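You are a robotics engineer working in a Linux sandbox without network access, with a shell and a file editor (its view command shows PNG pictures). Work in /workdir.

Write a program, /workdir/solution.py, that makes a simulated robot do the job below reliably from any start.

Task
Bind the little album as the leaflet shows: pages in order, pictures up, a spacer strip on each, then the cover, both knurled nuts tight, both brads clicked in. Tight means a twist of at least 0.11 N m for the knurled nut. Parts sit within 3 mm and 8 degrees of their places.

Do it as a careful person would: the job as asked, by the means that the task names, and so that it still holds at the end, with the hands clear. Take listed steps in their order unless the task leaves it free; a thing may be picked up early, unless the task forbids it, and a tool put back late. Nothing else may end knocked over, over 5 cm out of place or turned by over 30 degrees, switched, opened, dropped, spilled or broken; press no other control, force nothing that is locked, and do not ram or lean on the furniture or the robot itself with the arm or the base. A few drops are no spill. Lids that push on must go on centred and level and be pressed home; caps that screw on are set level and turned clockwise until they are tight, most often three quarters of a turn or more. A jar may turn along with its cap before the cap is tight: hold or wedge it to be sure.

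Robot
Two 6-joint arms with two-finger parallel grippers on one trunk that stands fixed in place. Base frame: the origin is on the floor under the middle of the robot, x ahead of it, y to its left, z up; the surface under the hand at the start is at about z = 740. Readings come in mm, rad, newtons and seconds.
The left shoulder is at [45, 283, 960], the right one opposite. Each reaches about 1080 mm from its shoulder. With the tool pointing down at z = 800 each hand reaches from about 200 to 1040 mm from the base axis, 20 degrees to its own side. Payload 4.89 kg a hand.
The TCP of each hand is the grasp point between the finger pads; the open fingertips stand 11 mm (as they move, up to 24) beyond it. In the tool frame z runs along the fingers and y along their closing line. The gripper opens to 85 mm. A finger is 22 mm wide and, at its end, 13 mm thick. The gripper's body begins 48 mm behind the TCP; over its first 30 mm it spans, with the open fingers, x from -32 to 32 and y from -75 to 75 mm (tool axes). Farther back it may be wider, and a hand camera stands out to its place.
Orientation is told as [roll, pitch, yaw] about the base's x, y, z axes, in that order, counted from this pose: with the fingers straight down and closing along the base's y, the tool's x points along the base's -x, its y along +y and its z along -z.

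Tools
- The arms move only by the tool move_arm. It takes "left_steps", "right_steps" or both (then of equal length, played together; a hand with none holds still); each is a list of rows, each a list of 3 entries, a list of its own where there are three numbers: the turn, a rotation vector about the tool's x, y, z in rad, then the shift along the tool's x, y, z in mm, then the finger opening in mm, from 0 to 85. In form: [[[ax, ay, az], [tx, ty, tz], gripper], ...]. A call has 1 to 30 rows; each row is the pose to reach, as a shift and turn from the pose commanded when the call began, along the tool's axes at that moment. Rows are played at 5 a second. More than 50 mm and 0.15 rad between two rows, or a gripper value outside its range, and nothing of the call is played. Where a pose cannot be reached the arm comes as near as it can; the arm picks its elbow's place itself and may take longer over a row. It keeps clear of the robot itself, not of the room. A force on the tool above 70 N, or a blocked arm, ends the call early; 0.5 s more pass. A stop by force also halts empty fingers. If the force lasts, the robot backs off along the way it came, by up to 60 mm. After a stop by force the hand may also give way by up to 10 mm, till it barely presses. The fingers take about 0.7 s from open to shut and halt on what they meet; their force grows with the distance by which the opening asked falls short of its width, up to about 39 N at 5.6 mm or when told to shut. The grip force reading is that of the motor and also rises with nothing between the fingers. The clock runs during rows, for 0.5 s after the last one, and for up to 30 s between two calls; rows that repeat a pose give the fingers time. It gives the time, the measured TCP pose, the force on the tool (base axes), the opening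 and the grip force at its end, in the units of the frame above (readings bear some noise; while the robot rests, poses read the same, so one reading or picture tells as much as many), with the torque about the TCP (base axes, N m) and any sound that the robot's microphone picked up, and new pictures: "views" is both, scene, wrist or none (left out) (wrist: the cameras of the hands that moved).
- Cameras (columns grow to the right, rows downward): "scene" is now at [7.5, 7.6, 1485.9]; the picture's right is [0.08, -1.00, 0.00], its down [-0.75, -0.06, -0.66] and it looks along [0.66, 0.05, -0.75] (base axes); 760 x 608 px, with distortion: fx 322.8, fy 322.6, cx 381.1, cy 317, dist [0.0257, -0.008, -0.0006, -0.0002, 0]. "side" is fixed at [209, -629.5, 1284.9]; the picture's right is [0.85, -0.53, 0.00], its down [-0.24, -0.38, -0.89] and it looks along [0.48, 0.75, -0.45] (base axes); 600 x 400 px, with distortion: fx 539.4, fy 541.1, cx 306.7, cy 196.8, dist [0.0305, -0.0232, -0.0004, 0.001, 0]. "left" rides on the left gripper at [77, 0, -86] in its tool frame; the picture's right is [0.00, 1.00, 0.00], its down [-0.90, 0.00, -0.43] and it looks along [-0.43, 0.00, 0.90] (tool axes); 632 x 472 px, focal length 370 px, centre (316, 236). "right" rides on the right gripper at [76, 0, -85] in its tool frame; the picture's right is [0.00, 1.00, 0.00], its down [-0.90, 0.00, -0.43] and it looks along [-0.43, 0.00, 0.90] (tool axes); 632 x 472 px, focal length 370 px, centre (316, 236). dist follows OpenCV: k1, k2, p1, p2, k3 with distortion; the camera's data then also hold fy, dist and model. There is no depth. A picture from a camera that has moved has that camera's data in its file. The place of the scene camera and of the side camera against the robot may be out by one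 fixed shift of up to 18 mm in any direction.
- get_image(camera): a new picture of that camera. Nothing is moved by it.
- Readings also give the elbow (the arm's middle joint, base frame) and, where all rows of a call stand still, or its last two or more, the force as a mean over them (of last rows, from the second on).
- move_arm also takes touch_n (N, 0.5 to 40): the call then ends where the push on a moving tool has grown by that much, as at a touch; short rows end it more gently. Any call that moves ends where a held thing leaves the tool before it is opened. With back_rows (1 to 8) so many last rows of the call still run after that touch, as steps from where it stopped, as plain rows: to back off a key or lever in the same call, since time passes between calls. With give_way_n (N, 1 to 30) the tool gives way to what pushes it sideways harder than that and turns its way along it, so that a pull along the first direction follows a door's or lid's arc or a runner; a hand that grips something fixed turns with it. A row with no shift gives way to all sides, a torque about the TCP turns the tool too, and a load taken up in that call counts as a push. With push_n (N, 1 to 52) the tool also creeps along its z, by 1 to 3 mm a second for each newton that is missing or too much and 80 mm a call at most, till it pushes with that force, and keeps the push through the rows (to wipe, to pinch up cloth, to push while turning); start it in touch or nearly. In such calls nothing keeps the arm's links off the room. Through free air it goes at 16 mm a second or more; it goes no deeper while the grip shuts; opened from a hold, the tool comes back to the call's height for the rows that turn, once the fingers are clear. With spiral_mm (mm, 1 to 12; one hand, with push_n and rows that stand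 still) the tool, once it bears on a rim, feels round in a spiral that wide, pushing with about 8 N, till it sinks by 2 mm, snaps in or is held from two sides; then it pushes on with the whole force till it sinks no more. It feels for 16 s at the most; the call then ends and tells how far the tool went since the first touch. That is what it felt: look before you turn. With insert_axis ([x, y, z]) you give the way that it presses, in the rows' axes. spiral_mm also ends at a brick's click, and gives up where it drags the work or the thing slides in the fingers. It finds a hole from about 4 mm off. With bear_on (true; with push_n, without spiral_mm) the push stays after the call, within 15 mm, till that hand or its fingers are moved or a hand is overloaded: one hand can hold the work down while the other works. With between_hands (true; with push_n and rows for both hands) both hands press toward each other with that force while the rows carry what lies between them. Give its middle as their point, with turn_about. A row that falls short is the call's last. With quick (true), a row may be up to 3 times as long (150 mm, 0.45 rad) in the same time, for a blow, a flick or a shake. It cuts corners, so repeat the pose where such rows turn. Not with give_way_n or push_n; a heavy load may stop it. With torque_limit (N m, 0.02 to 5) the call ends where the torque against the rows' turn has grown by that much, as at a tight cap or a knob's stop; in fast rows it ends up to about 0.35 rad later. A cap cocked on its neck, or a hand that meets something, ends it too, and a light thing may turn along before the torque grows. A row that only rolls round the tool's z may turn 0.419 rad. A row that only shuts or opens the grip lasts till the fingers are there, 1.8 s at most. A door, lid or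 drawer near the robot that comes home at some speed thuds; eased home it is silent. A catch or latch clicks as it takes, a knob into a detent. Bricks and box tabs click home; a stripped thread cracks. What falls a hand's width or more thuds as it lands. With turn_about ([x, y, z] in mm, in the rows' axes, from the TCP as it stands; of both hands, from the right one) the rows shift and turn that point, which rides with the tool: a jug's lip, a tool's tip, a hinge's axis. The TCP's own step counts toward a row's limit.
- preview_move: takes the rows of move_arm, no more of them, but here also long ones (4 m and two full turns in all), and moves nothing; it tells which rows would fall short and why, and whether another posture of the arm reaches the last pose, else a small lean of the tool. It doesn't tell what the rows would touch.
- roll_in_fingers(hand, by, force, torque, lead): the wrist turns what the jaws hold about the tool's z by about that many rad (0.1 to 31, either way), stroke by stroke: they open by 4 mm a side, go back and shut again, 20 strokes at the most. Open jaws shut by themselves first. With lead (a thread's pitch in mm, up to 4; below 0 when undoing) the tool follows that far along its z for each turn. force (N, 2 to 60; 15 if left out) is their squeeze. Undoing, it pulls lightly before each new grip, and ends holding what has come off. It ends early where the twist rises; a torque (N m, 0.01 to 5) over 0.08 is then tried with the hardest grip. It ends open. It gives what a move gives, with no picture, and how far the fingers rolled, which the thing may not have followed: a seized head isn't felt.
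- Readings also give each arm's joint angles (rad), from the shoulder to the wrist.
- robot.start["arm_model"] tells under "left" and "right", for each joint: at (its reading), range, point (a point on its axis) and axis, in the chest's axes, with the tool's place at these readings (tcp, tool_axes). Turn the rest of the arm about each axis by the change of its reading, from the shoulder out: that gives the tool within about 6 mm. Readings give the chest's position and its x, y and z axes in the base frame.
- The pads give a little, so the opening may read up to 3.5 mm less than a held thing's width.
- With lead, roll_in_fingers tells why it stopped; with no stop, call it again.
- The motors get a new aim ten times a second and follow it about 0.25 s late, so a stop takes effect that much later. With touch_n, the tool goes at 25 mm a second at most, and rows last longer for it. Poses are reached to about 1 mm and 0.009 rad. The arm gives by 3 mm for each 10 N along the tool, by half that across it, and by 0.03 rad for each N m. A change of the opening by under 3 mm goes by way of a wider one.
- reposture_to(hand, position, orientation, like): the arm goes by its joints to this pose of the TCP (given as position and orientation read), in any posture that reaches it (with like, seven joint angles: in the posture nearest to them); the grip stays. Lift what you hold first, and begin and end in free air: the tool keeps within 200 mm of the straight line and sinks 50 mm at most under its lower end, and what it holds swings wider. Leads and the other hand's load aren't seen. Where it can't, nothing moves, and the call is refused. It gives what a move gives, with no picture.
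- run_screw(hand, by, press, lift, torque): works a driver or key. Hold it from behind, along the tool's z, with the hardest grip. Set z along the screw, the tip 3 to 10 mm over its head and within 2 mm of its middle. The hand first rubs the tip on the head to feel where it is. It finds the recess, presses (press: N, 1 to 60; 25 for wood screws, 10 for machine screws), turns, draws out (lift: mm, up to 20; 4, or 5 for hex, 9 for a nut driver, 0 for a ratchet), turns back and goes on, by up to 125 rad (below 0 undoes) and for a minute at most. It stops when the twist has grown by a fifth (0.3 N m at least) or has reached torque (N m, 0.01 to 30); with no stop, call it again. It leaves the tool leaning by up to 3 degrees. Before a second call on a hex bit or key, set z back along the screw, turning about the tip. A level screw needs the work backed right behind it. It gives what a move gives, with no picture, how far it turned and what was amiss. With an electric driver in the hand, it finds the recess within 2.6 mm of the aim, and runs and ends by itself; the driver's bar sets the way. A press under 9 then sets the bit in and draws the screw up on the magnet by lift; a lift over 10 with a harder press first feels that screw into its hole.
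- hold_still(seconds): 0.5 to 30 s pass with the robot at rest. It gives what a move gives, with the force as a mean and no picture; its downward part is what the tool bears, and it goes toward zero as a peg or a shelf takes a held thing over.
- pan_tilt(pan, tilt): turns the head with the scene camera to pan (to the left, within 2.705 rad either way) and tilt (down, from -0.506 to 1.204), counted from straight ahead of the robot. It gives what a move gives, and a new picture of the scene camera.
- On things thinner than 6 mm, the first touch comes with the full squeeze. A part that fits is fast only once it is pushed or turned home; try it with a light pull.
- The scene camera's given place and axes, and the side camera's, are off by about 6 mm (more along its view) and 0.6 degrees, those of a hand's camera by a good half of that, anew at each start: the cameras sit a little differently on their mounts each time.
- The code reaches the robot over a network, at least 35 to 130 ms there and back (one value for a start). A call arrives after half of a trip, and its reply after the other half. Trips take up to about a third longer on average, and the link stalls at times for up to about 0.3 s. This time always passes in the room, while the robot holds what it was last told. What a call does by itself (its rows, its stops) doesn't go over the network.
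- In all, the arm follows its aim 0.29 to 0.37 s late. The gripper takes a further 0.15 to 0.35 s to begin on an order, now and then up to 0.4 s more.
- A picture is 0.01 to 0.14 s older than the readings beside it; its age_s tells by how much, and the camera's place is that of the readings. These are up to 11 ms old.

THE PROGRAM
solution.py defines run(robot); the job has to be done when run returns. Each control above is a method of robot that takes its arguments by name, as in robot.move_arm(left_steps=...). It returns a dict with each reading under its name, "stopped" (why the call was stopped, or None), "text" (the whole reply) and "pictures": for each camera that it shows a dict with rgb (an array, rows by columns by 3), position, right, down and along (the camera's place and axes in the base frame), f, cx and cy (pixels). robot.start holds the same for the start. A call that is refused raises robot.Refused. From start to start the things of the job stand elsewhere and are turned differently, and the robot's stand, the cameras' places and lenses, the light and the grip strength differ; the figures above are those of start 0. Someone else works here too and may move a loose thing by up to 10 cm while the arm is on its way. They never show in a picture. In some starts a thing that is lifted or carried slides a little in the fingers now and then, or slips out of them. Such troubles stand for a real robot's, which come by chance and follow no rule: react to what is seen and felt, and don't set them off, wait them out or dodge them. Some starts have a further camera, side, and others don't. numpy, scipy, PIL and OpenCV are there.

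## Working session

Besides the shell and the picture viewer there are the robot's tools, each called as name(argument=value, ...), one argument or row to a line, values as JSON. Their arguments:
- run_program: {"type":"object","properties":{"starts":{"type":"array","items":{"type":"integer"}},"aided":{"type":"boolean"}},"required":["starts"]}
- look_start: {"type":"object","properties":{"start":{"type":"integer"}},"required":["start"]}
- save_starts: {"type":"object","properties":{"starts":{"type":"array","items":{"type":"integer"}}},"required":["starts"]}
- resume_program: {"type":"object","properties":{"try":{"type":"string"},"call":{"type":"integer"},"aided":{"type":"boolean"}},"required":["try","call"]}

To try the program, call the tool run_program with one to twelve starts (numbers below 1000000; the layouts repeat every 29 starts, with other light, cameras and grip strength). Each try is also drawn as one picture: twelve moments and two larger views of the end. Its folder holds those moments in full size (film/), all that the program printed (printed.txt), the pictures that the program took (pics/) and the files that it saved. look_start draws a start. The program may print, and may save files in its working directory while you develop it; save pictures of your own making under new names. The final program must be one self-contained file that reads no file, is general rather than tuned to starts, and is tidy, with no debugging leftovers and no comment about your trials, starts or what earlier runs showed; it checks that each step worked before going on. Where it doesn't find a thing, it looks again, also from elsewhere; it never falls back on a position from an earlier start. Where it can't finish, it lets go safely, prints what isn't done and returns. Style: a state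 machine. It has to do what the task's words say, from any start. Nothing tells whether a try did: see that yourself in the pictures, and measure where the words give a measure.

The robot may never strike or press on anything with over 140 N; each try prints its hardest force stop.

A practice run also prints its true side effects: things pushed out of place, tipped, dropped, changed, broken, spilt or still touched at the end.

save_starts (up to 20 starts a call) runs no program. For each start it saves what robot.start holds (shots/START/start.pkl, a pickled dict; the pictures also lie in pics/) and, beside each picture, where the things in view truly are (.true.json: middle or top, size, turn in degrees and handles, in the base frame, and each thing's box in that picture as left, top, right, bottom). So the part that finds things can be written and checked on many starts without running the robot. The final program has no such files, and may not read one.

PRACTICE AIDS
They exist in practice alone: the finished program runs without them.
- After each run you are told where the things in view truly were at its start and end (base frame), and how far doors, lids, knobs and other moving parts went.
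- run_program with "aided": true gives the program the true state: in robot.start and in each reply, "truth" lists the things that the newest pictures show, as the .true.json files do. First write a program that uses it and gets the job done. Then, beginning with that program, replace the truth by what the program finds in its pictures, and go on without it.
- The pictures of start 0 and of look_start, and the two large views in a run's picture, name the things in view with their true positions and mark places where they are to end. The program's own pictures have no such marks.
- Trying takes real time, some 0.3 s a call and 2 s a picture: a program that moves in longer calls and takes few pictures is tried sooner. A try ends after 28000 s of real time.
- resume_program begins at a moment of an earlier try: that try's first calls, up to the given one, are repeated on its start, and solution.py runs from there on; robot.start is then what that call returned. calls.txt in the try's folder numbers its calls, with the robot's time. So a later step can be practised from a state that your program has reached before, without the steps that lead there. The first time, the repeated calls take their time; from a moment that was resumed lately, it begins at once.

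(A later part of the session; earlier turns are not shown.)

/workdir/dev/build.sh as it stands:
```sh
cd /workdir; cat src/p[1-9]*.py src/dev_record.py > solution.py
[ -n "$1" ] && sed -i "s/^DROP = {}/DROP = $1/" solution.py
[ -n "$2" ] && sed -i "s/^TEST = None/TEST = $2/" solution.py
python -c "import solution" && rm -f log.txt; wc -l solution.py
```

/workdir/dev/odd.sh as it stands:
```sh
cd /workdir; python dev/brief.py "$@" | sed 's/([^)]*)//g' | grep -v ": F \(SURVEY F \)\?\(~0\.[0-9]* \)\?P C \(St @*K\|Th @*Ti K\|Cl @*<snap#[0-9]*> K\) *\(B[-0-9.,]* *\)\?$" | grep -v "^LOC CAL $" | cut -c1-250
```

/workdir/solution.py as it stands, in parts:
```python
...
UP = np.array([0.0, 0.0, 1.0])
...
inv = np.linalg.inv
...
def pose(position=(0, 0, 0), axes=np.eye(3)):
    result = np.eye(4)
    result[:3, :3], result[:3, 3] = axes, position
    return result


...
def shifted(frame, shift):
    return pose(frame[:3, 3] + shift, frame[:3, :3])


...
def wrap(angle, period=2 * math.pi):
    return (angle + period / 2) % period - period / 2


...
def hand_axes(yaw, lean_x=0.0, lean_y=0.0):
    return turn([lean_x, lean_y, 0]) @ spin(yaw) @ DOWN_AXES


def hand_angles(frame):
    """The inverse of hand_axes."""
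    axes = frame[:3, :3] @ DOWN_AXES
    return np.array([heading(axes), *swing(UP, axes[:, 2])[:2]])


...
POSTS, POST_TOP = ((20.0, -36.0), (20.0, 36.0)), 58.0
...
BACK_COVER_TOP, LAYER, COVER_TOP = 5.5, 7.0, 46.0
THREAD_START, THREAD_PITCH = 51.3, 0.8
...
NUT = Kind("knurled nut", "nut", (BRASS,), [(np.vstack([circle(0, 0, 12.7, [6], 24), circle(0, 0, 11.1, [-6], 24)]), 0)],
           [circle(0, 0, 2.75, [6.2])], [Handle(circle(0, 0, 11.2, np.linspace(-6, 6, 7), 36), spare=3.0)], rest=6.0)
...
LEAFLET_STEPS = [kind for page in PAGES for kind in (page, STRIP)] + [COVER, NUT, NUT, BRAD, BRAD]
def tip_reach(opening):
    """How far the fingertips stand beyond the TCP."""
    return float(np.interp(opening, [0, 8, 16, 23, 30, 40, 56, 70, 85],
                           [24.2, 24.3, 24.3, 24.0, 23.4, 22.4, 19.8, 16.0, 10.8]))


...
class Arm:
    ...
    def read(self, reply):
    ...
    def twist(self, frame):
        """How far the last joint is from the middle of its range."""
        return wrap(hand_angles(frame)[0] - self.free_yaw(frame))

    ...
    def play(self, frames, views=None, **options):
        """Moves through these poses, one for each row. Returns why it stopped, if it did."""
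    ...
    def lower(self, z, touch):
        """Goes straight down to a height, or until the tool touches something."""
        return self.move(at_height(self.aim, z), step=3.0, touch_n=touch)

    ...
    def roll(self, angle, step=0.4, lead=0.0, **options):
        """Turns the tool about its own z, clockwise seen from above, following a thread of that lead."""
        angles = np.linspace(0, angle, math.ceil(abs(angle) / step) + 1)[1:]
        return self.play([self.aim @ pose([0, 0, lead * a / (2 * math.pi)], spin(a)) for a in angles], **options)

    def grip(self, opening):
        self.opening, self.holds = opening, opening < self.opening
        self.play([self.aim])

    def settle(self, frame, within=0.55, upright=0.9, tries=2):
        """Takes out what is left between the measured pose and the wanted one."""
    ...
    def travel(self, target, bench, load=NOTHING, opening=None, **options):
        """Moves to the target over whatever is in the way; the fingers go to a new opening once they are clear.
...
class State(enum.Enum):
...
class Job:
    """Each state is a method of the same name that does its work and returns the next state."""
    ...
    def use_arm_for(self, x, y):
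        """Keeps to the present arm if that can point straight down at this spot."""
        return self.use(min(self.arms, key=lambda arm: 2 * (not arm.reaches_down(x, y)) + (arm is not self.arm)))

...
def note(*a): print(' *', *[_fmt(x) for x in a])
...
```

```bash
cd /workdir && ls runs/010_start23 runs/011_start23 runs/012_start23; grep -h -i "roll" runs/011_start23/*.txt | grep -v "roll_in_fingers$" | head -12 | cut -c1-420; grep -n -A22 "roll_in_fingers" runs/011_start23/solution.py | head -80
```

```text
runs/010_start23:
calls.txt
film.png
log.pkl
log.txt
printed.txt
solution.py

runs/011_start23:
calls.txt
film.png
log.pkl
log.txt
printed.txt
solution.py

runs/012_start23:
calls.txt
film.png
log.pkl
log.txt
printed.txt
solution.py
  RAW roll_in_fingers {'hand': 'right', 'by': 6.28, 'force': 15, 'torque': 0.2, 'lead': 1.5} [703.9 -30.6 827.2] [-0.005, -0.011, 0.002] w 34.7 F [-0.3 -0.6  0. ] T [ 0.   -0.01  0.01] 218.7 ['fingers rolled: 6.283', 'strokes: 4']
  RAW roll_in_fingers {'hand': 'right', 'by': 6.28, 'force': 15, 'torque': 0.2, 'lead': 1.5} [703.7 -29.7 827.5] [-0.019, -0.011, 0.005] w 34.7 F [ 0.6  0.  -0.3] T [ 0.   -0.01  0.  ] 248.7 ['fingers rolled: 6.283', 'strokes: 4']
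  RAW roll_in_fingers {'hand': 'right', 'by': 6.28, 'force': 15, 'torque': 0.2, 'lead': 1.5} [702.7 -30.5 829. ] [-0.028, -0.012, 0.009] w 34.7 F [0.4 1.1 0.3] T [ 0.04  0.01 -0.01] 279.1 ['fingers rolled: 6.283', 'strokes: 4']
  RAW roll_in_fingers {'hand': 'right', 'by': 6.28, 'force': 15, 'torque': 0.2, 'lead': 1.5} [701.2 -28.6 833.1] [-0.045, 0.018, 0.881] w 0.1 F [0.1 0.2 0.2] T [ 0.    0.   -0.01] 312.6 ['fingers rolled: 5.411', 'strokes: 3', 'stopped: the grip shut on nothing']
  RAW roll_in_fingers {'hand': 'right', 'by': 6.28, 'force': 15, 'torque': 0.2, 'lead': 1.5} [703.9  42.1 826.4] [-0.021, 0.0, 0.01] w 32.2 F [ 0.5 -0.2  0.8] T [0.   0.03 0.  ] 382.2 ['fingers rolled: 6.283', 'strokes: 4']
  RAW roll_in_fingers {'hand': 'right', 'by': 6.28, 'force': 15, 'torque': 0.2, 'lead': 1.5} [702.7  42.3 827.6] [-0.028, -0.007, 0.012] w 32.2 F [ 0.3 -0.7  0.2] T [0.01 0.01 0.  ] 412.5 ['fingers rolled: 6.283', 'strokes: 4']
  RAW roll_in_fingers {'hand': 'right', 'by': 6.28, 'force': 15, 'torque': 0.2, 'lead': 1.5} [702.4  41.8 828.1] [-0.026, 0.0, 0.011] w 32.2 F [-0.5  1.2  0. ] T [0.01 0.01 0.01] 443.8 ['fingers rolled: 6.283', 'strokes: 4']
  RAW roll_in_fingers {'hand': 'right', 'by': 6.28, 'force': 15, 'torque': 0.2, 'lead': 1.5} [702.6  42.6 829.1] [-0.047, -0.009, 0.015] w 32.2 F [ 0.3 -0.5 -0.2] T [-0.01 -0.01  0.01] 473.5 ['fingers rolled: 6.283', 'strokes: 4']
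  RAW roll_in_fingers {'hand': 'right', 'by': 6.28, 'force': 15, 'torque': 0.2, 'lead': 1.5} [701.8  43.8 831.5] [-0.021, -0.047, -1.291] w 32.8 F [0.5 0.3 0.9] T [ 0.01 -0.02  0.04] 530.7 ['fingers rolled: 6.283', 'strokes: 6']
  RAW roll_in_fingers {'hand': 'right', 'by': 6.28, 'force': 15, 'torque': 0.2, 'lead': 1.5} [701.8  44.  832.7] [-0.021, -0.047, -1.291] w 0.0 F [0.2 0.  0.8] T [-0.01  0.02  0.02] 534.6 ['fingers rolled: 0.0', 'strokes: 0', 'stopped: the jaws are shut, and hold nothing']
102:                r=A.raw('roll_in_fingers',hand='right',by=6.28,force=15,torque=0.2,lead=1.5); A.grip=min(85,A.width); A.pic('rolled')
103-                if r['stopped'] or 'stopped' in r['text']: break
104-            A.go([*A.cp[:2],860]); A.go(R=Y); A.pic('after')
105-        for N,yaw,sy in ((np.array([664.,-405,740]),0,-41),(np.array([799.,-320,749]),np.radians(35),41)):
106-            Y=rpy(0,0,yaw); print('BRAD')
107-            A.go(N+[0,0,110],Y,grip=32)
108-            A.exact(N+[0,0,tip(18)+7],Y,tol=0.6,n=2); A.pic('pre')
109-            A.go(grip=10); A.pic('held0'); d=Y.T@(A.p-N); d[1]=0; low=-d[2]
110-            A.go([*A.cp[:2],860]); Y=rpy(0,0,np.radians(-30 if sy<0 else 30))
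111-            P=B+[-14,sy,46+4]+Y@d
112-            A.go([*P[:2],860],Y); A.pic('held'); A.exact(P,Y,tol=0.6,n=2); A.pic('held')
113-            A.go(P+[0,0,-12],step=1.5,touch_n=3); print('bottom',A.p[2]-low); A.pic('on')
114-            A.still(push_n=10,spiral_mm=3); print('bottom',A.p[2]-low); A.pic('spiral')
115-            A.still(push_n=25); print('bottom',A.p[2]-low); A.pic('push')
116-            A.raw('move_arm',right_steps=[[[0,0,0],[0,0,-0.5*i],10] for i in range(1,20)],touch_n=4); print('bottom',A.p[2]-low)
117-            A.go(grip=26); A.go([*A.cp[:2],860]); A.pic('after')
118-    finally: dump()
```

```bash
cd /workdir && sh dev/build.sh && cat >> solution.py <<'E'

LEAFLET_STEPS[:] = [NUT, NUT]
def _exp(self):
    for k, (x, y) in enumerate(POSTS):
        post = pose([x, y, COVER_TOP + 4.5 + tip_reach(22)], hand_axes(0)); arm = self.use_arm_for(x, y)
        arm.travel(shifted(post, 20 * UP), self.bench, opening=31.0); arm.lower(post[2, 3], touch=3); arm.settle(post)
        def truth():
            arm.play([arm.aim], views='wrist')
            return [(t.get('yaw'), t['centre'][2]) for t in arm.reply.get('truth') or [] if t['name'] == 'knurled nut' and abs((inv(arm.board) @ [*t['centre'], 1])[1] - y) < 5], [t for t in arm.reply.get('truth') or [] if t['name'] == 'knurled nut'][:0]
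        def mean(n=6):
            v = []
            for _ in range(n): arm.play([arm.aim]); v.append(arm.torque[2])
            return np.round(v, 2)
        note('measure start', truth(), mean(), arm.reply['truth'])
        if k == 1:
            r = self.robot.roll_in_fingers(hand=arm.side, by=3.0, force=39, torque=0.13, lead=0.8); arm.read(r); arm.aim = arm.tcp.copy(); arm.opening = 31.0
            note('measure roll', [l for l in r['text'].split('\n') if not l.startswith(('left', 'right', 'chest', 'head', 'truth'))], truth())
        for limit in (0.05, 0.08, 0.11, 0.14, 0.17, 0.2, 0.24, 0.28, 0.33, 0.4, 0.5, 0.6):
            if arm.twist(arm.aim) < -1.2: arm.roll(-math.pi)
            arm.settle(pose(post[:3, 3], hand_axes(hand_angles(arm.aim)[0])), within=0.7)
            arm.grip(0.0); w0 = arm.width; a0 = hand_angles(arm.tcp)[0]
            st = arm.roll(1.2, step=0.04, lead=THREAD_PITCH, torque_limit=limit); t1 = arm.torque[2]; w1 = arm.width; g = arm.grip_force
            a1 = hand_angles(arm.tcp)[0]; heard = [l for l in arm.reply['text'].split('\n') if 'heard' in l or 'sound' in l]
            m = mean(3); arm.grip(31.0)
            note('measure', limit, 'hand turned %.0f' % math.degrees(wrap(a0 - a1)), 'w', w0, w1, 'g', g, 'T', t1, m, st[:20], heard, truth())
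    return State.END
Job.finish = _exp
E
python -c "import solution"; rm -f log.txt
```

```text
1693 solution.py
```

run_program(
  starts=[42],
  aided=true,
)

```text
start 42: the program ran to its end; ended at 500 s after 197 calls; force stops 0; side effects: none; picture: runs/022_start42/film.png
truly, at the start (base frame, mm): red page middle [701.0, 400.0, 761.0], turned -90.0 degrees; spacer strip middle [556.0, -9.0, 751.0], turned -73.0 degrees; yellow page middle [598.0, 257.0, 761.0], turned -90.0 degrees; spacer strip middle [609.0, -233.0, 751.0], turned -109.0 degrees; blue page middle [804.0, 257.0, 761.0], turned -90.0 degrees; spacer strip middle [722.0, -76.0, 751.0], turned 178.0 degrees; green page middle [598.0, 400.0, 761.0], turned -90.0 degrees; spacer strip middle [826.0, -209.0, 751.0], turned -98.0 degrees; purple page middle [701.0, 257.0, 761.0], turned -90.0 degrees; spacer strip middle [727.0, -294.0, 747.0], turned -51.0 degrees; front cover middle [804.0, 400.0, 761.0], turned -90.0 degrees; knurled nut middle [665.0, 47.0, 755.0], turned 135.0 degrees; knurled nut middle [582.0, -316.0, 746.0], turned -178.0 degrees; daisy brad middle [850.0, 103.0, 757.0], turned -144.0 degrees; daisy brad middle [613.0, 62.0, 757.0], turned -124.0 degrees; album project board middle [693.0, 105.0, 750.0], turned -90.0 degrees
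truly, at the end (base frame, mm): red page middle [701.0, 400.0, 761.0], turned -90.0 degrees; spacer strip middle [556.0, -9.0, 751.0], turned -73.0 degrees; yellow page middle [598.0, 257.0, 761.0], turned -90.0 degrees; spacer strip middle [609.0, -233.0, 751.0], turned -109.0 degrees; blue page middle [804.0, 257.0, 761.0], turned -90.0 degrees; spacer strip middle [722.0, -76.0, 751.0], turned 178.0 degrees; green page middle [598.0, 400.0, 761.0], turned -90.0 degrees; spacer strip middle [826.0, -209.0, 751.0], turned -98.0 degrees; purple page middle [701.0, 257.0, 761.0], turned -90.0 degrees; spacer strip middle [727.0, -294.0, 747.0], turned -51.0 degrees; front cover middle [804.0, 400.0, 761.0], turned -90.0 degrees; knurled nut middle [814.0, 73.0, 755.0], turned -27.0 degrees; knurled nut middle [582.0, -316.0, 746.0], turned -178.0 degrees; daisy brad middle [850.0, 103.0, 757.0], turned -144.0 degrees; daisy brad middle [613.0, 62.0, 757.0], turned -124.0 degrees; folded teal baby t-shirt middle [707.0, -556.0, 770.0], turned -89.0 degrees
Stopped in PLAN: the knurled nut could not be put in its place
Not done: knurled nut, knurled nut
```

```bash
cd /workdir && sh dev/odd.sh 022_start42; sed -n '/^CARRY/,$p' runs/022_start42/log.txt | head -30 | cut -c1-230
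```

```text
== 022_start42
#18 knurle: F SURVEY F P C Th @@@Ti F ~0.75 P ASIDE F ~0.24 P ASIDE F ~0.24 P ASIDE F ~0.24 P ASIDE F ~0.26 P ASIDE F ~0.23 P ASIDE F ~0.26 P ASIDE F ~0.24 P ASIDE F ~0.26 P ASIDE F ~0.25 P ASIDE F ~0.24 P ASIDE F ~0.24 P ASIDE F ~0.22 P ASIDE F ~0.2
CARRY knurled nut #31
   #31 t94 r n3 g14  [666.6, 46.6, 816.0] [-0.002, 0.002, -0.026] w 23.4 33.4 F [-0.1, 0.3, -0.1] Tz 0.01 
   #32 t95 r n4 g14 {'views': 'wrist'} [753.3, 68.1, 840.7] [-0.002, 0.0, -0.026] w 23.4 33.3 F [-0.4, -0.5, 0.0] Tz 0.0 
 * in hand [ 0.37 -0.38  0.  ] 0.000 0.970 89.119 45.774
   #33 t97 r n2 g14  [753.2, 69.2, 841.8] [-0.002, 0.0, -0.026] w 23.4 33.5 F [-0.2, -0.2, -1.5] Tz 0.02 
THREAD knurled nut #34
   #34 t98 r n6 g14 {'touch_n': 4} [752.3, 69.1, 834.4] [-0.002, 0.0, -0.026] w 23.4 34.0 F [0.2, -0.3, -0.4] Tz 0.02 ['stopped in row 5 (right hand): the force on the tool changed by as much as was asked; the commanded pose now l
   #35 t113 r n5 g14 {'push_n': 5, 'spiral_mm': 3} [750.2, 61.7, 831.2] [-0.002, 0.0, -0.026] w 23.4 33.5 F [0.1, 0.3, 1.4] Tz -0.01 ['the right tool went since the first touch: [-2.2, -7.7, -2.9]', 'stopped in row 5 (right hand):
   #36 t114 r n2 g14 {'touch_n': 4} [750.3, 61.7, 831.1] [-0.002, 0.0, -0.026] w 23.4 33.6 F [-0.2, 0.4, 1.2] Tz 0.0 ['stopped in row 2 (right hand): the force on the tool changed by as much as was asked; the commanded pose now l'
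   #37 t131 r n5 g14 {'push_n': 5, 'spiral_mm': 3} [747.0, 58.2, 830.3] [0.004, -0.003, -0.024] w 23.4 33.6 F [-0.6, 0.4, 4.5] Tz 0.02 ['the right tool went since the first touch: [-3.1, -3.6, -0.7]']
   #38 t132 r n2 g14 {'touch_n': 4} [747.1, 58.2, 830.3] [0.002, -0.002, -0.026] w 23.4 33.4 F [0.2, 0.3, 1.9] Tz 0.0 ['stopped in row 2 (right hand): the force on the tool changed by as much as was asked; the commanded pose now l
   #39 t141 r n5 g14 {'push_n': 5, 'spiral_mm': 3} [744.4, 58.5, 819.7] [0.007, 0.001, -0.012] w 23.4 33.4 F [0.6, 1.0, 0.2] Tz 0.0 ['the right tool went since the first touch: [-2.8, 0.8, -10.8]', 'stopped in row 5 (right hand): 
   #40 t143 r n6 g14 {'torque_limit': 0.07} [745.4, 58.4, 821.0] [-0.004, 0.005, -2.405] w 23.4 33.2 F [2.7, 0.3, 3.0] Tz 0.04 
   #41 t144 r n1 g30  [744.6, 58.4, 819.5] [-0.004, 0.005, -2.405] w 30.8 0.0 F [0.6, 0.3, -0.5] Tz 0.01 
TIGHTEN knurled nut #42
   #42 t145 r n2 g30  [744.6, 58.5, 839.1] [-0.004, 0.005, -2.405] w 30.8 0.1 F [0.4, 0.8, 1.1] Tz 0.02 
   #43 t150 r n19 g31  [752.1, 68.6, 843.5] [0.0, 0.002, -0.026] w 30.8 0.1 F [0.4, -0.6, -0.6] Tz -0.01 
   #44 t152 r n7 g31 {'touch_n': 3} [752.1, 68.6, 823.7] [0.0, 0.001, -0.028] w 30.8 0.1 F [-0.3, 0.5, 0.5] Tz 0.02 
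   #45 t154 r n9 g31  [752.3, 68.4, 823.9] [0.004, 0.0, -2.972] w 30.8 0.2 F [0.1, 0.5, 0.2] Tz -0.02 
   #46 t156 r n1 g14  [752.4, 68.4, 823.9] [0.004, 0.0, -2.972] w 14.2 0.0 F [-0.4, 0.0, 0.4] Tz 0.01 
   #47 t157 r n1 g31  [752.4, 68.4, 824.0] [0.004, 0.0, -2.972] w 30.7 0.1 F [0.9, 0.0, -0.3] Tz -0.01 
FIND knurled nut #48
   #48 t158 r n2 g31  [752.2, 68.3, 838.2] [0.004, 0.0, -2.972] w 30.7 0.1 F [-0.6, 0.1, -0.5] Tz -0.01 
   #49 t164 r n26 g28 {'views': 'wrist'} [788.3, 115.9, 893.0] [0.058, -0.08, -0.026] w 27.8 0.0 F [-0.5, -1.0, -0.1] Tz 0.0 
   #50 t166 r n4 g28 {'views': 'wrist'} [793.7, 10.8, 887.3] [0.002, 0.003, -0.021] w 27.8 0.1 F [-0.2, 0.3, -0.2] Tz 0.01 
   #51 t168 r n5 g28 {'views': 'wrist'} [804.8, 143.0, 849.3] [0.089, -0.119, -0.028] w 27.8 0.0 F [0.0, -0.5, 0.9] Tz 0.02 
   #52 t170 r n4 g28 {'views': 'wrist'} [813.0, 41.9, 841.9] [0.0, 0.001, -0.023] w 27.8 0.0 F [0.3, -0.8, 0.0] Tz -0.04 
 * seen knurled nut at [38.92 -8.67  8.81] yaw 0.92 tilt 0.75 level False agr 0.85
PLAN knurled nut #53
 * plan right at [ 39.17 -11.64  31.6 ] ang [0.09 0.13 0.01] w 22.3 open 34.3 cost 3.8 -> ASIDE [ 80.  -30.    8.5] yaw 0.79 tilt 0.00
```

```bash
cd /workdir && sed -n '/#52[5-9] /,/#61[0-9] /p' runs/021_start35/log.txt | cut -c1-215 | sed -n '14,70p'; sed -n '/#46[5-9] /,/#483/p' runs/021_start35/log.txt | cut -c1-170
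```

```text
 * before [0.48 0.36 0.  ] 0.000 0.886
   #533 t1235 r n2 g34  [675.0, 15.9, 850.9] [0.003, 0.0, 0.009] w 34.4 0.0 F [0.6, 0.9, -0.3] Tz -0.03 
   #534 t1237 r n10 g34 {'touch_n': 3} [674.8, 16.7, 821.9] [0.003, 0.0, 0.009] w 34.4 0.1 F [0.6, 0.6, -0.1] Tz -0.01 
   #535 t1238 r n2 g34  [674.6, 15.7, 823.1] [0.003, 0.0, 0.009] w 34.4 0.2 F [-0.4, 0.7, 0.8] Tz 0.01 
   #536 t1239 r n2 g34  [674.7, 15.9, 823.1] [-0.005, 0.0, 0.008] w 34.4 0.1 F [0.1, -0.5, -0.2] Tz 0.0 
   #537 t1240 r n2 g34  [674.6, 15.6, 822.0] [-0.005, 0.0, 0.008] w 34.4 0.1 F [0.1, 0.7, 0.2] Tz 0.0 
   #538 t1242 r n1 g14  [674.6, 15.5, 822.0] [0.003, 0.002, 0.009] w 21.4 27.4 F [-0.7, -1.5, 0.2] Tz 0.03 
CARRY knurled nut #539
   #539 t1243 r n2 g14  [674.5, 15.8, 841.7] [0.003, 0.0, 0.009] w 21.4 27.4 F [-0.4, -0.1, -1.5] Tz 0.04 
   #540 t1244 r n2 g14 {'views': 'wrist'} [702.2, 19.0, 841.0] [0.003, 0.002, 0.009] w 21.4 27.5 F [0.0, 0.1, -0.4] Tz 0.05 
 * in hand [1.05 0.27 0.  ] 0.000 0.855 324.227 267.972
THREAD knurled nut #541
   #541 t1246 r n6 g14 {'touch_n': 4} [702.7, 19.3, 824.7] [0.003, 0.002, 0.009] w 21.4 26.8 F [0.0, 0.0, -0.4] Tz 0.01 
   #542 t1248 r n7 g14 {'torque_limit': 0.07} [702.8, 19.1, 824.4] [0.0, 0.0, -2.422] w 21.4 27.3 F [0.6, -0.8, -0.2] Tz -0.01 
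   #543 t1250 r n1 g30  [702.8, 19.1, 824.4] [0.0, 0.0, -2.422] w 31.0 0.0 F [-0.1, -0.4, -0.2] Tz -0.03 
TIGHTEN knurled nut #544
   #544 t1253 r n15 g30  [703.1, 19.1, 824.9] [0.002, -0.002, -3.007] w 31.0 0.0 F [0.0, 1.1, 0.5] Tz -0.01 
   #545 t1254 r n2 g30  [702.0, 19.0, 823.9] [0.0, -0.002, -3.011] w 31.0 0.0 F [0.1, 0.3, 0.4] Tz 0.0 
   #546 t1256 r n1 g14  [702.0, 19.0, 823.9] [0.0, -0.002, -3.002] w 22.6 22.3 F [-1.0, 1.1, -0.7] Tz 0.01 
   #547 t1259 r n15 g14 {'torque_limit': 0.07} [701.7, 19.2, 823.9] [-0.002, 0.002, -2.417] w 21.2 24.8 F [0.2, -0.3, -0.2] Tz 0.02 
 * stroke 0.010 0.020 -2.844
   #548 t1261 r n1 g31  [701.7, 19.2, 823.9] [-0.002, 0.002, -2.417] w 30.9 0.0 F [-1.1, 0.1, 0.3] Tz 0.0 
   #549 t1264 r n15 g31  [701.9, 19.4, 823.0] [0.0, 0.002, -2.998] w 30.9 0.1 F [0.7, 0.9, 0.7] Tz -0.01 
   #550 t1266 r n1 g14  [701.9, 19.5, 823.2] [0.0, 0.002, -3.007] w 22.3 27.3 F [0.2, 0.9, -0.2] Tz -0.01 
   #551 t1270 r n15 g14 {'torque_limit': 0.07} [701.7, 19.8, 823.2] [0.004, 0.0, -2.421] w 21.2 25.2 F [0.0, -0.2, 0.2] Tz -0.03 
 * stroke -0.010 -0.030 -2.851
   #552 t1271 r n1 g31  [701.7, 19.7, 823.2] [0.004, 0.0, -2.419] w 31.1 0.0 F [0.3, 0.4, 0.3] Tz -0.02 
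   #553 t1275 r n15 g31  [701.6, 19.8, 822.8] [0.0, 0.002, -3.004] w 31.1 0.1 F [-0.4, 0.8, 0.5] Tz -0.01 
   #554 t1276 r n2 g31  [702.9, 20.0, 823.8] [0.0, 0.002, -3.007] w 31.1 0.2 F [-0.5, 0.4, 0.6] Tz 0.0 
   #555 t1277 r n2 g31  [701.8, 18.6, 823.0] [0.0, 0.002, -3.007] w 31.1 0.1 F [0.1, 0.1, 0.2] Tz 0.04 
   #556 t1279 r n1 g14  [701.8, 18.6, 823.0] [0.0, 0.002, -3.007] w 22.3 27.8 F [-0.9, 0.3, 0.5] Tz -0.04 
   #557 t1282 r n15 g14 {'torque_limit': 0.07} [702.0, 18.5, 823.0] [0.0, 0.0, -2.424] w 21.3 25.3 F [-0.8, 0.3, -0.3] Tz 0.03 
 * stroke -0.040 0.030 -2.851
   #558 t1284 r n1 g31  [702.0, 18.5, 823.0] [0.0, 0.0, -2.423] w 30.9 0.0 F [0.1, 0.4, 0.5] Tz -0.03 
   #559 t1288 r n15 g31  [702.1, 18.5, 822.5] [0.0, -0.001, -3.005] w 30.9 0.1 F [0.0, 0.3, -0.3] Tz -0.02 
   #560 t1288 r n2 g31  [702.0, 19.7, 823.4] [0.0, -0.002, -3.009] w 30.9 0.1 F [-0.2, 1.0, 0.5] Tz 0.02 
   #561 t1290 r n1 g14  [702.1, 19.6, 823.5] [0.0, -0.002, -3.009] w 22.2 27.6 F [-0.2, -1.4, -1.0] Tz 0.02 
   #562 t1294 r n15 g14 {'torque_limit': 0.07} [702.0, 20.0, 823.4] [0.002, 0.003, -2.424] w 21.7 24.9 F [-0.2, 0.7, 0.1] Tz -0.01 
 * stroke 0.020 -0.010 -2.853
   #563 t1295 r n1 g31  [702.1, 20.0, 823.5] [0.002, 0.003, -2.422] w 30.8 0.0 F [-0.5, -0.3, 0.4] Tz 0.01 
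   #564 t1299 r n15 g31  [702.1, 19.8, 822.7] [0.0, 0.0, -3.002] w 30.8 0.1 F [-0.3, -0.1, 0.1] Tz 0.01 
   #565 t1300 r n2 g31  [702.2, 20.0, 823.8] [0.0, 0.0, -3.005] w 30.8 0.0 F [0.3, -0.1, 0.0] Tz -0.02 
   #566 t1302 r n1 g14  [702.1, 19.9, 823.8] [0.0, 0.0, -3.005] w 22.5 26.9 F [0.4, 0.2, -0.1] Tz 0.03 
   #567 t1305 r n15 g14 {'torque_limit': 0.07} [702.5, 19.6, 823.5] [0.0, -0.002, -2.426] w 21.5 25.5 F [-0.6, 0.9, 3.3] Tz 0.01 
 * stroke 0.030 0.010 -2.854
   #568 t1307 r n1 g31  [702.4, 19.5, 823.2] [0.0, -0.002, -2.426] w 30.8 0.0 F [-0.1, -0.8, -1.0] Tz 0.03 
   #569 t1310 r n15 g31  [702.3, 19.3, 823.0] [0.0, 0.0, -3.009] w 30.8 0.0 F [0.3, -0.3, -0.7] Tz -0.02 
   #570 t1312 r n1 g14  [702.2, 19.2, 822.9] [0.0, 0.0, -3.009] w 22.7 22.2 F [-0.7, -1.0, 0.1] Tz 0.0 
   #571 t1315 r n15 g14 {'torque_limit': 0.07} [702.3, 18.9, 822.8] [0.0, 0.004, -2.421] w 22.4 27.3 F [0.1, 0.3, -0.4] Tz 0.0 
 * stroke 0.000 0.000 -2.848
   #572 t1316 r n1 g31  [702.3, 18.9, 822.8] [0.0, 0.004, -2.421] w 31.8 0.1 F [-0.7, 1.0, -0.2] Tz -0.01 
   #573 t1320 r n15 g31  [702.3, 19.3, 822.7] [-0.002, -0.002, -3.005] w 31.8 0.0 F [0.6, 0.7, 0.3] Tz 0.02 
   #574 t1321 r n2 g31  [702.5, 19.2, 823.8] [-0.002, -0.002, -3.009] w 31.8 0.0 F [0.3, 0.2, -1.0] Tz 0.0 
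   #575 t1323 r n1 g14  [702.6, 19.3, 823.9] [-0.002, -0.002, -3.011] w 23.1 27.1 F [0.4, 0.3, 2.2] Tz -0.02 
   #576 t1327 r n15 g14 {'torque_limit': 0.07} [702.6, 19.2, 823.6] [0.002, 0.003, -2.423] w 23.1 27.1 F [0.8, -0.2, 3.4] Tz 0.03 
 * stroke -0.020 0.030 -2.851
   #577 t1328 r n1 g31  [702.5, 19.3, 822.8] [0.002, 0.003, -2.424] w 30.9 0.1 F [0.4, -0.5, 0.0] Tz -0.02 
   #465 t1076 r n1 g14  [701.8, 91.7, 823.2] [-0.003, 0.005, -2.923] w 22.7 22.5 F [0.3, -0.4, 0.7] Tz -0.02 
   #466 t1079 r n15 g14 {'torque_limit': 0.07} [701.8, 91.6, 822.2] [0.0, 0.002, -2.342] w 21.4 26.3 F [-0.2, 0.4, 0.0] Tz 0.01 
 * stroke -0.020 0.010 -2.852
   #467 t1080 r n1 g31  [701.8, 91.6, 822.2] [0.0, 0.002, -2.342] w 31.1 0.0 F [0.2, -0.3, 0.7] Tz -0.01 
   #468 t1084 r n15 g31  [701.8, 90.7, 822.0] [-0.002, 0.003, -2.923] w 31.1 0.1 F [0.4, -0.9, -0.3] Tz 0.0 
   #469 t1085 r n2 g31  [701.8, 92.0, 823.1] [-0.002, 0.003, -2.927] w 31.1 0.1 F [0.0, -0.1, 0.6] Tz -0.03 
   #470 t1086 r n1 g14  [701.7, 91.8, 824.2] [-0.002, 0.003, -2.927] w 22.7 22.1 F [0.7, -1.1, 0.9] Tz 0.0 
   #471 t1088 r n15 g14 {'torque_limit': 0.07} [701.8, 92.1, 823.8] [-0.002, 0.0, 1.456] w 21.1 26.5 F [0.1, 0.1, 0.3] Tz -0.07 ['stopped in row 6 (right hand): the torqu
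 * stroke 0.000 -0.070 0.945
   #472 t1090 r n1 g31  [701.8, 92.1, 823.8] [-0.002, 0.0, 1.457] w 30.5 0.0 F [-0.4, -0.1, -0.2] Tz 0.01 
   #473 t1090 r n1 g31  [701.8, 92.1, 823.8] [0.0, 0.0, 1.513] w 30.5 0.1 F [0.0, 0.6, 0.6] Tz -0.02 
   #474 t1091 r n2 g31  [701.8, 90.9, 823.7] [-0.002, 0.0, 1.513] w 30.5 0.0 F [0.1, 0.2, -0.7] Tz -0.01 
   #475 t1093 r n1 g14  [701.5, 90.9, 823.7] [0.0, 0.0, 1.509] w 21.7 27.4 F [-0.7, -0.4, -0.4] Tz -0.04 
   #476 t1099 r n25 g14 {'torque_limit': 0.17} [701.6, 91.2, 823.7] [-0.002, 0.0, 0.965] w 21.3 26.7 F [0.0, 0.3, 0.6] Tz -0.04 ['stopped in row 10 (right hand): the torq
 * stroke -0.040 -0.040 0.455
   #477 t1100 r n1 g31  [701.6, 91.2, 823.7] [-0.002, 0.0, 0.965] w 31.1 0.1 F [-0.4, -0.1, 0.0] Tz 0.02 
CHECK knurled nut #478
   #478 t1101 r n2 g31  [701.6, 91.0, 839.7] [-0.002, -0.002, 0.965] w 31.1 0.1 F [0.7, 0.7, -0.6] Tz -0.01 
   #479 t1103 r n6 g0  [701.5, 91.5, 845.9] [-0.002, -0.002, 1.58] w 0.0 23.1 F [-0.2, -0.2, -0.8] Tz 0.0 
   #480 t1105 r n7 g0 {'touch_n': 3} [702.2, 91.6, 831.5] [-0.002, 0.0, 1.58] w 0.0 22.1 F [0.5, 0.0, 0.5] Tz 0.0 ['stopped in row 7 (right hand): the force on the tool c
   #481 t1106 r n1 g0  [701.8, 91.3, 839.0] [-0.002, -0.002, 1.58] w 0.0 22.4 F [0.8, 0.3, -1.1] Tz -0.01 
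   #482 t1107 r n4 g28 {'views': 'wrist'} [698.8, 124.8, 906.6] [-0.002, 0.0, 1.58] w 28.0 0.0 F [0.1, -0.4, 0.3] Tz 0.04 
 * board [ 0.23 -0.29  0.    0.19] 31 1.000
 * check knurled nut 0.100 [0.58 0.38] 0.000 0.986
NEXT_STEP knurled nut #483
```

```bash
cd /workdir && awk '/^TIGHTEN knurled nut #544/{f=1} f' runs/021_start35/log.txt | grep "torque_limit\|^[A-Z]" | cut -c1-150 | sed -n '1,48p' | awk '{$1=$1};1' | cut -d' ' -f1,4,7-9,12-22; sed -n '/^NEXT_STEP .*#483/,/^THREAD/p' runs/021_start35/log.txt | grep "seen\|plan\|hand" | cut -c1-200
```

```text
TIGHTEN #544
#547 n15 0.07} [701.7, 19.2, 0.002, -2.417] w 21.2 24.8 F [0.2, -0.3, -0.2] Tz 0.02
#551 n15 0.07} [701.7, 19.8, 0.0, -2.421] w 21.2 25.2 F [0.0, -0.2, 0.2] Tz -0.03
#557 n15 0.07} [702.0, 18.5, 0.0, -2.424] w 21.3 25.3 F [-0.8, 0.3, -0.3] Tz 0.03
#562 n15 0.07} [702.0, 20.0, 0.003, -2.424] w 21.7 24.9 F [-0.2, 0.7, 0.1] Tz -0.01
#567 n15 0.07} [702.5, 19.6, -0.002, -2.426] w 21.5 25.5 F [-0.6, 0.9, 3.3] Tz 0.01
#571 n15 0.07} [702.3, 18.9, 0.004, -2.421] w 22.4 27.3 F [0.1, 0.3, -0.4] Tz 0.0
#576 n15 0.07} [702.6, 19.2, 0.003, -2.423] w 23.1 27.1 F [0.8, -0.2, 3.4] Tz 0.03
#581 n15 0.07} [701.9, 19.1, -0.002, -2.424] w 22.3 27.3 F [-0.2, 1.4, -0.6] Tz -0.02
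#586 n15 0.07} [702.4, 19.8, 0.0, -2.421] w 21.2 26.8 F [0.4, 0.1, 0.0] Tz 0.03
#590 n15 0.07} [701.9, 20.0, 0.005, -2.423] w 21.0 24.9 F [-0.4, 0.6, 2.8] Tz 0.03
#595 n15 0.07} [702.5, 19.3, 0.0, -2.423] w 21.3 24.9 F [-0.3, -0.9, -0.1] Tz -0.02
#599 n15 0.07} [702.3, 19.3, -0.003, -2.424] w 21.2 24.8 F [0.2, -0.2, 2.9] Tz 0.01
#605 n15 0.07} [702.5, 19.6, -0.002, -2.423] w 21.5 24.6 F [-0.3, -0.5, -0.5] Tz 0.0
#609 n15 0.07} [702.2, 19.7, 0.0, -2.417] w 21.2 25.5 F [0.6, -0.4, 0.2] Tz -0.01
#614 n15 0.07} [702.5, 18.8, 0.0, -2.424] w 21.0 25.4 F [0.0, -0.4, 0.4] Tz -0.02
#619 n15 0.07} [702.7, 19.4, -0.002, -2.421] w 21.2 24.3 F [0.0, -0.4, 2.2] Tz 0.03
#624 n15 0.07} [702.0, 19.4, 0.0, -2.423] w 21.5 25.4 F [-0.1, 0.3, 1.0] Tz 0.01
#629 n15 0.07} [702.7, 19.4, -0.001, -2.422] w 21.6 25.8 F [-0.8, 0.3, 3.0] Tz -0.02
FIND #632
PLAN #635
TIGHTEN #635
#640 n15 0.07} [702.3, 19.3, 0.0, -2.423] w 21.0 25.3 F [-0.2, 0.2, -0.3] Tz -0.01
#645 n15 0.07} [701.9, 19.2, 0.003, -2.419] w 21.4 24.9 F [0.2, 0.2, 0.3] Tz -0.03
#651 n15 0.07} [703.0, 19.2, 0.002, -2.428] w 22.1 25.5 F [-0.3, 0.5, 2.9] Tz 0.0
#655 n15 0.07} [702.7, 18.8, 0.0, -2.424] w 21.3 25.1 F [0.3, 0.9, -0.2] Tz 0.02
#660 n15 0.07} [703.2, 19.7, 0.004, -2.424] w 21.2 25.0 F [0.5, -0.3, 2.6] Tz 0.02
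#664 n15 0.07} [702.3, 19.2, 0.0, -2.426] w 21.7 24.7 F [-0.3, 0.3, 0.0] Tz 0.01
#669 n15 0.07} [702.6, 19.3, -0.002, -2.421] w 22.8 21.9 F [-0.1, -0.2, 0.6] Tz 0.0
#673 n15 0.07} [702.6, 20.0, -0.002, -2.424] w 23.4 23.7 F [1.0, 0.6, 2.8] Tz 0.02
#677 n15 0.07} [703.0, 19.5, 0.0, -2.428] w 21.4 25.4 F [0.6, 0.3, 3.8] Tz 0.04
#682 n15 0.07} [702.5, 19.1, 0.0, -2.424] w 21.3 25.4 F [-0.9, -0.2, 2.0] Tz 0.01
#686 n15 0.07} [702.5, 19.2, -0.002, -2.422] w 21.1 24.9 F [0.4, -0.2, -0.4] Tz 0.0
#691 n15 0.07} [702.1, 19.5, 0.0, -2.424] w 21.6 24.9 F [0.0, 0.6, 2.6] Tz 0.01
#696 n15 0.07} [702.4, 19.1, 0.002, -2.422] w 21.4 25.9 F [0.2, -0.1, 1.0] Tz 0.01
#702 n15 0.07} [702.4, 19.0, 0.002, -2.421] w 21.5 25.3 F [0.7, 0.7, -0.7] Tz 0.03
#706 n15 0.07} [702.6, 18.9, 0.002, -2.421] w 21.7 25.1 F [-0.3, 0.8, 0.0] Tz 0.04
#711 n15 0.07} [702.7, 19.4, 0.0, -2.422] w 21.4 25.2 F [-0.1, -1.5, 2.6] Tz 0.01
#715 n15 0.07} [702.5, 19.4, 0.002, -2.422] w 21.6 27.0 F [0.8, -0.1, 0.0] Tz 0.01
#720 n15 0.07} [702.5, 19.7, -0.003, -2.423] w 21.0 25.6 F [-0.1, -1.0, 0.9] Tz 0.01
FIND #723
PLAN #726
TIGHTEN #726
#730 n15 0.07} [702.7, 19.2, 0.0, -2.419] w 21.3 25.2 F [0.0, 0.4, 2.0] Tz 0.01
#735 n15 0.07} [701.6, 19.6, -0.002, -2.423] w 21.2 25.3 F [-0.6, 0.7, 1.0] Tz -0.04
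#739 n15 0.07} [702.1, 19.6, 0.001, -2.424] w 21.1 25.3 F [0.0, 1.2, 1.9] Tz 0.01
#743 n15 0.07} [701.8, 19.4, 0.004, -2.419] w 21.3 25.2 F [-0.4, 0.7, 1.7] Tz 0.01
#748 n15 0.07} [702.7, 19.7, -0.002, -2.425] w 21.7 25.2 F [0.4, 0.7, -0.4] Tz -0.01
 * seen knurled nut at [-61.7  -47.86   6.  ] yaw 0.83 tilt 0.00 level True agr 0.89
 * plan right at [-61.7  -47.86  27.12] ang [0.05 0.   0.  ] w 22.3 open 34.3 cost 0.3 -> seat [ 20. -36.  52.] yaw 1.05 tilt 0.00
   #500 t1152 r n4 g14 {'views': 'wrist'} [701.8, 19.8, 842.2] [-0.002, -0.003, 0.272] w 13.9 0.1 F [0.1, 1.0, 0.0] Tz 0.02 ['stopped in row 4 (right hand): the held thing left the tool; the commanded
 * seen knurled nut at [-52.38 -45.36   6.  ] yaw 0.00 tilt 0.00 level True agr 0.91
 * plan right at [-52.38 -45.36  27.11] ang [0. 0. 0.] w 22.4 open 34.4 cost 0.3 -> seat [ 20. -36.  52.] yaw 0.00 tilt 0.00
 * seen knurled nut at [ -7.73 -39.59  52.3 ] yaw 0.00 tilt 0.00 level True agr 0.88
 * plan right at [ -7.73 -39.59  73.41] ang [0. 0. 0.] w 22.4 open 34.4 cost 0.4 -> seat [ 20. -36.  52.] yaw 0.00 tilt 0.00
 * in hand [1.05 0.27 0.  ] 0.000 0.855 324.227 267.972
```

```bash
cd /workdir; ls; ls runs | tail -20; wc -l src/*.py; cat dev/build.sh
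```

```text
__pycache__
dev
pics
runs
shots
solution.py
src
start0
tmp
018_start29
018_start30
018_start32
018_start33
018_start40
018_start44
018_start51
018_start77
019_start33
020_start33
020_start41
020_start44
020_start51
021_start31
021_start35
021_start36
021_start39
021_start42
021_start43
022_start42
   87 src/dev_record.py
   93 src/p1_geometry.py
  271 src/p2_models.py
  358 src/p3_vision.py
  186 src/p4_arm.py
  229 src/p5_plans.py
  469 src/p6_job.py
 1693 total
cd /workdir; cat src/p[1-9]*.py src/dev_record.py > solution.py
[ -n "$1" ] && sed -i "s/^DROP = {}/DROP = $1/" solution.py
[ -n "$2" ] && sed -i "s/^TEST = None/TEST = $2/" solution.py
python -c "import solution" && rm -f log.txt; wc -l solution.py
```

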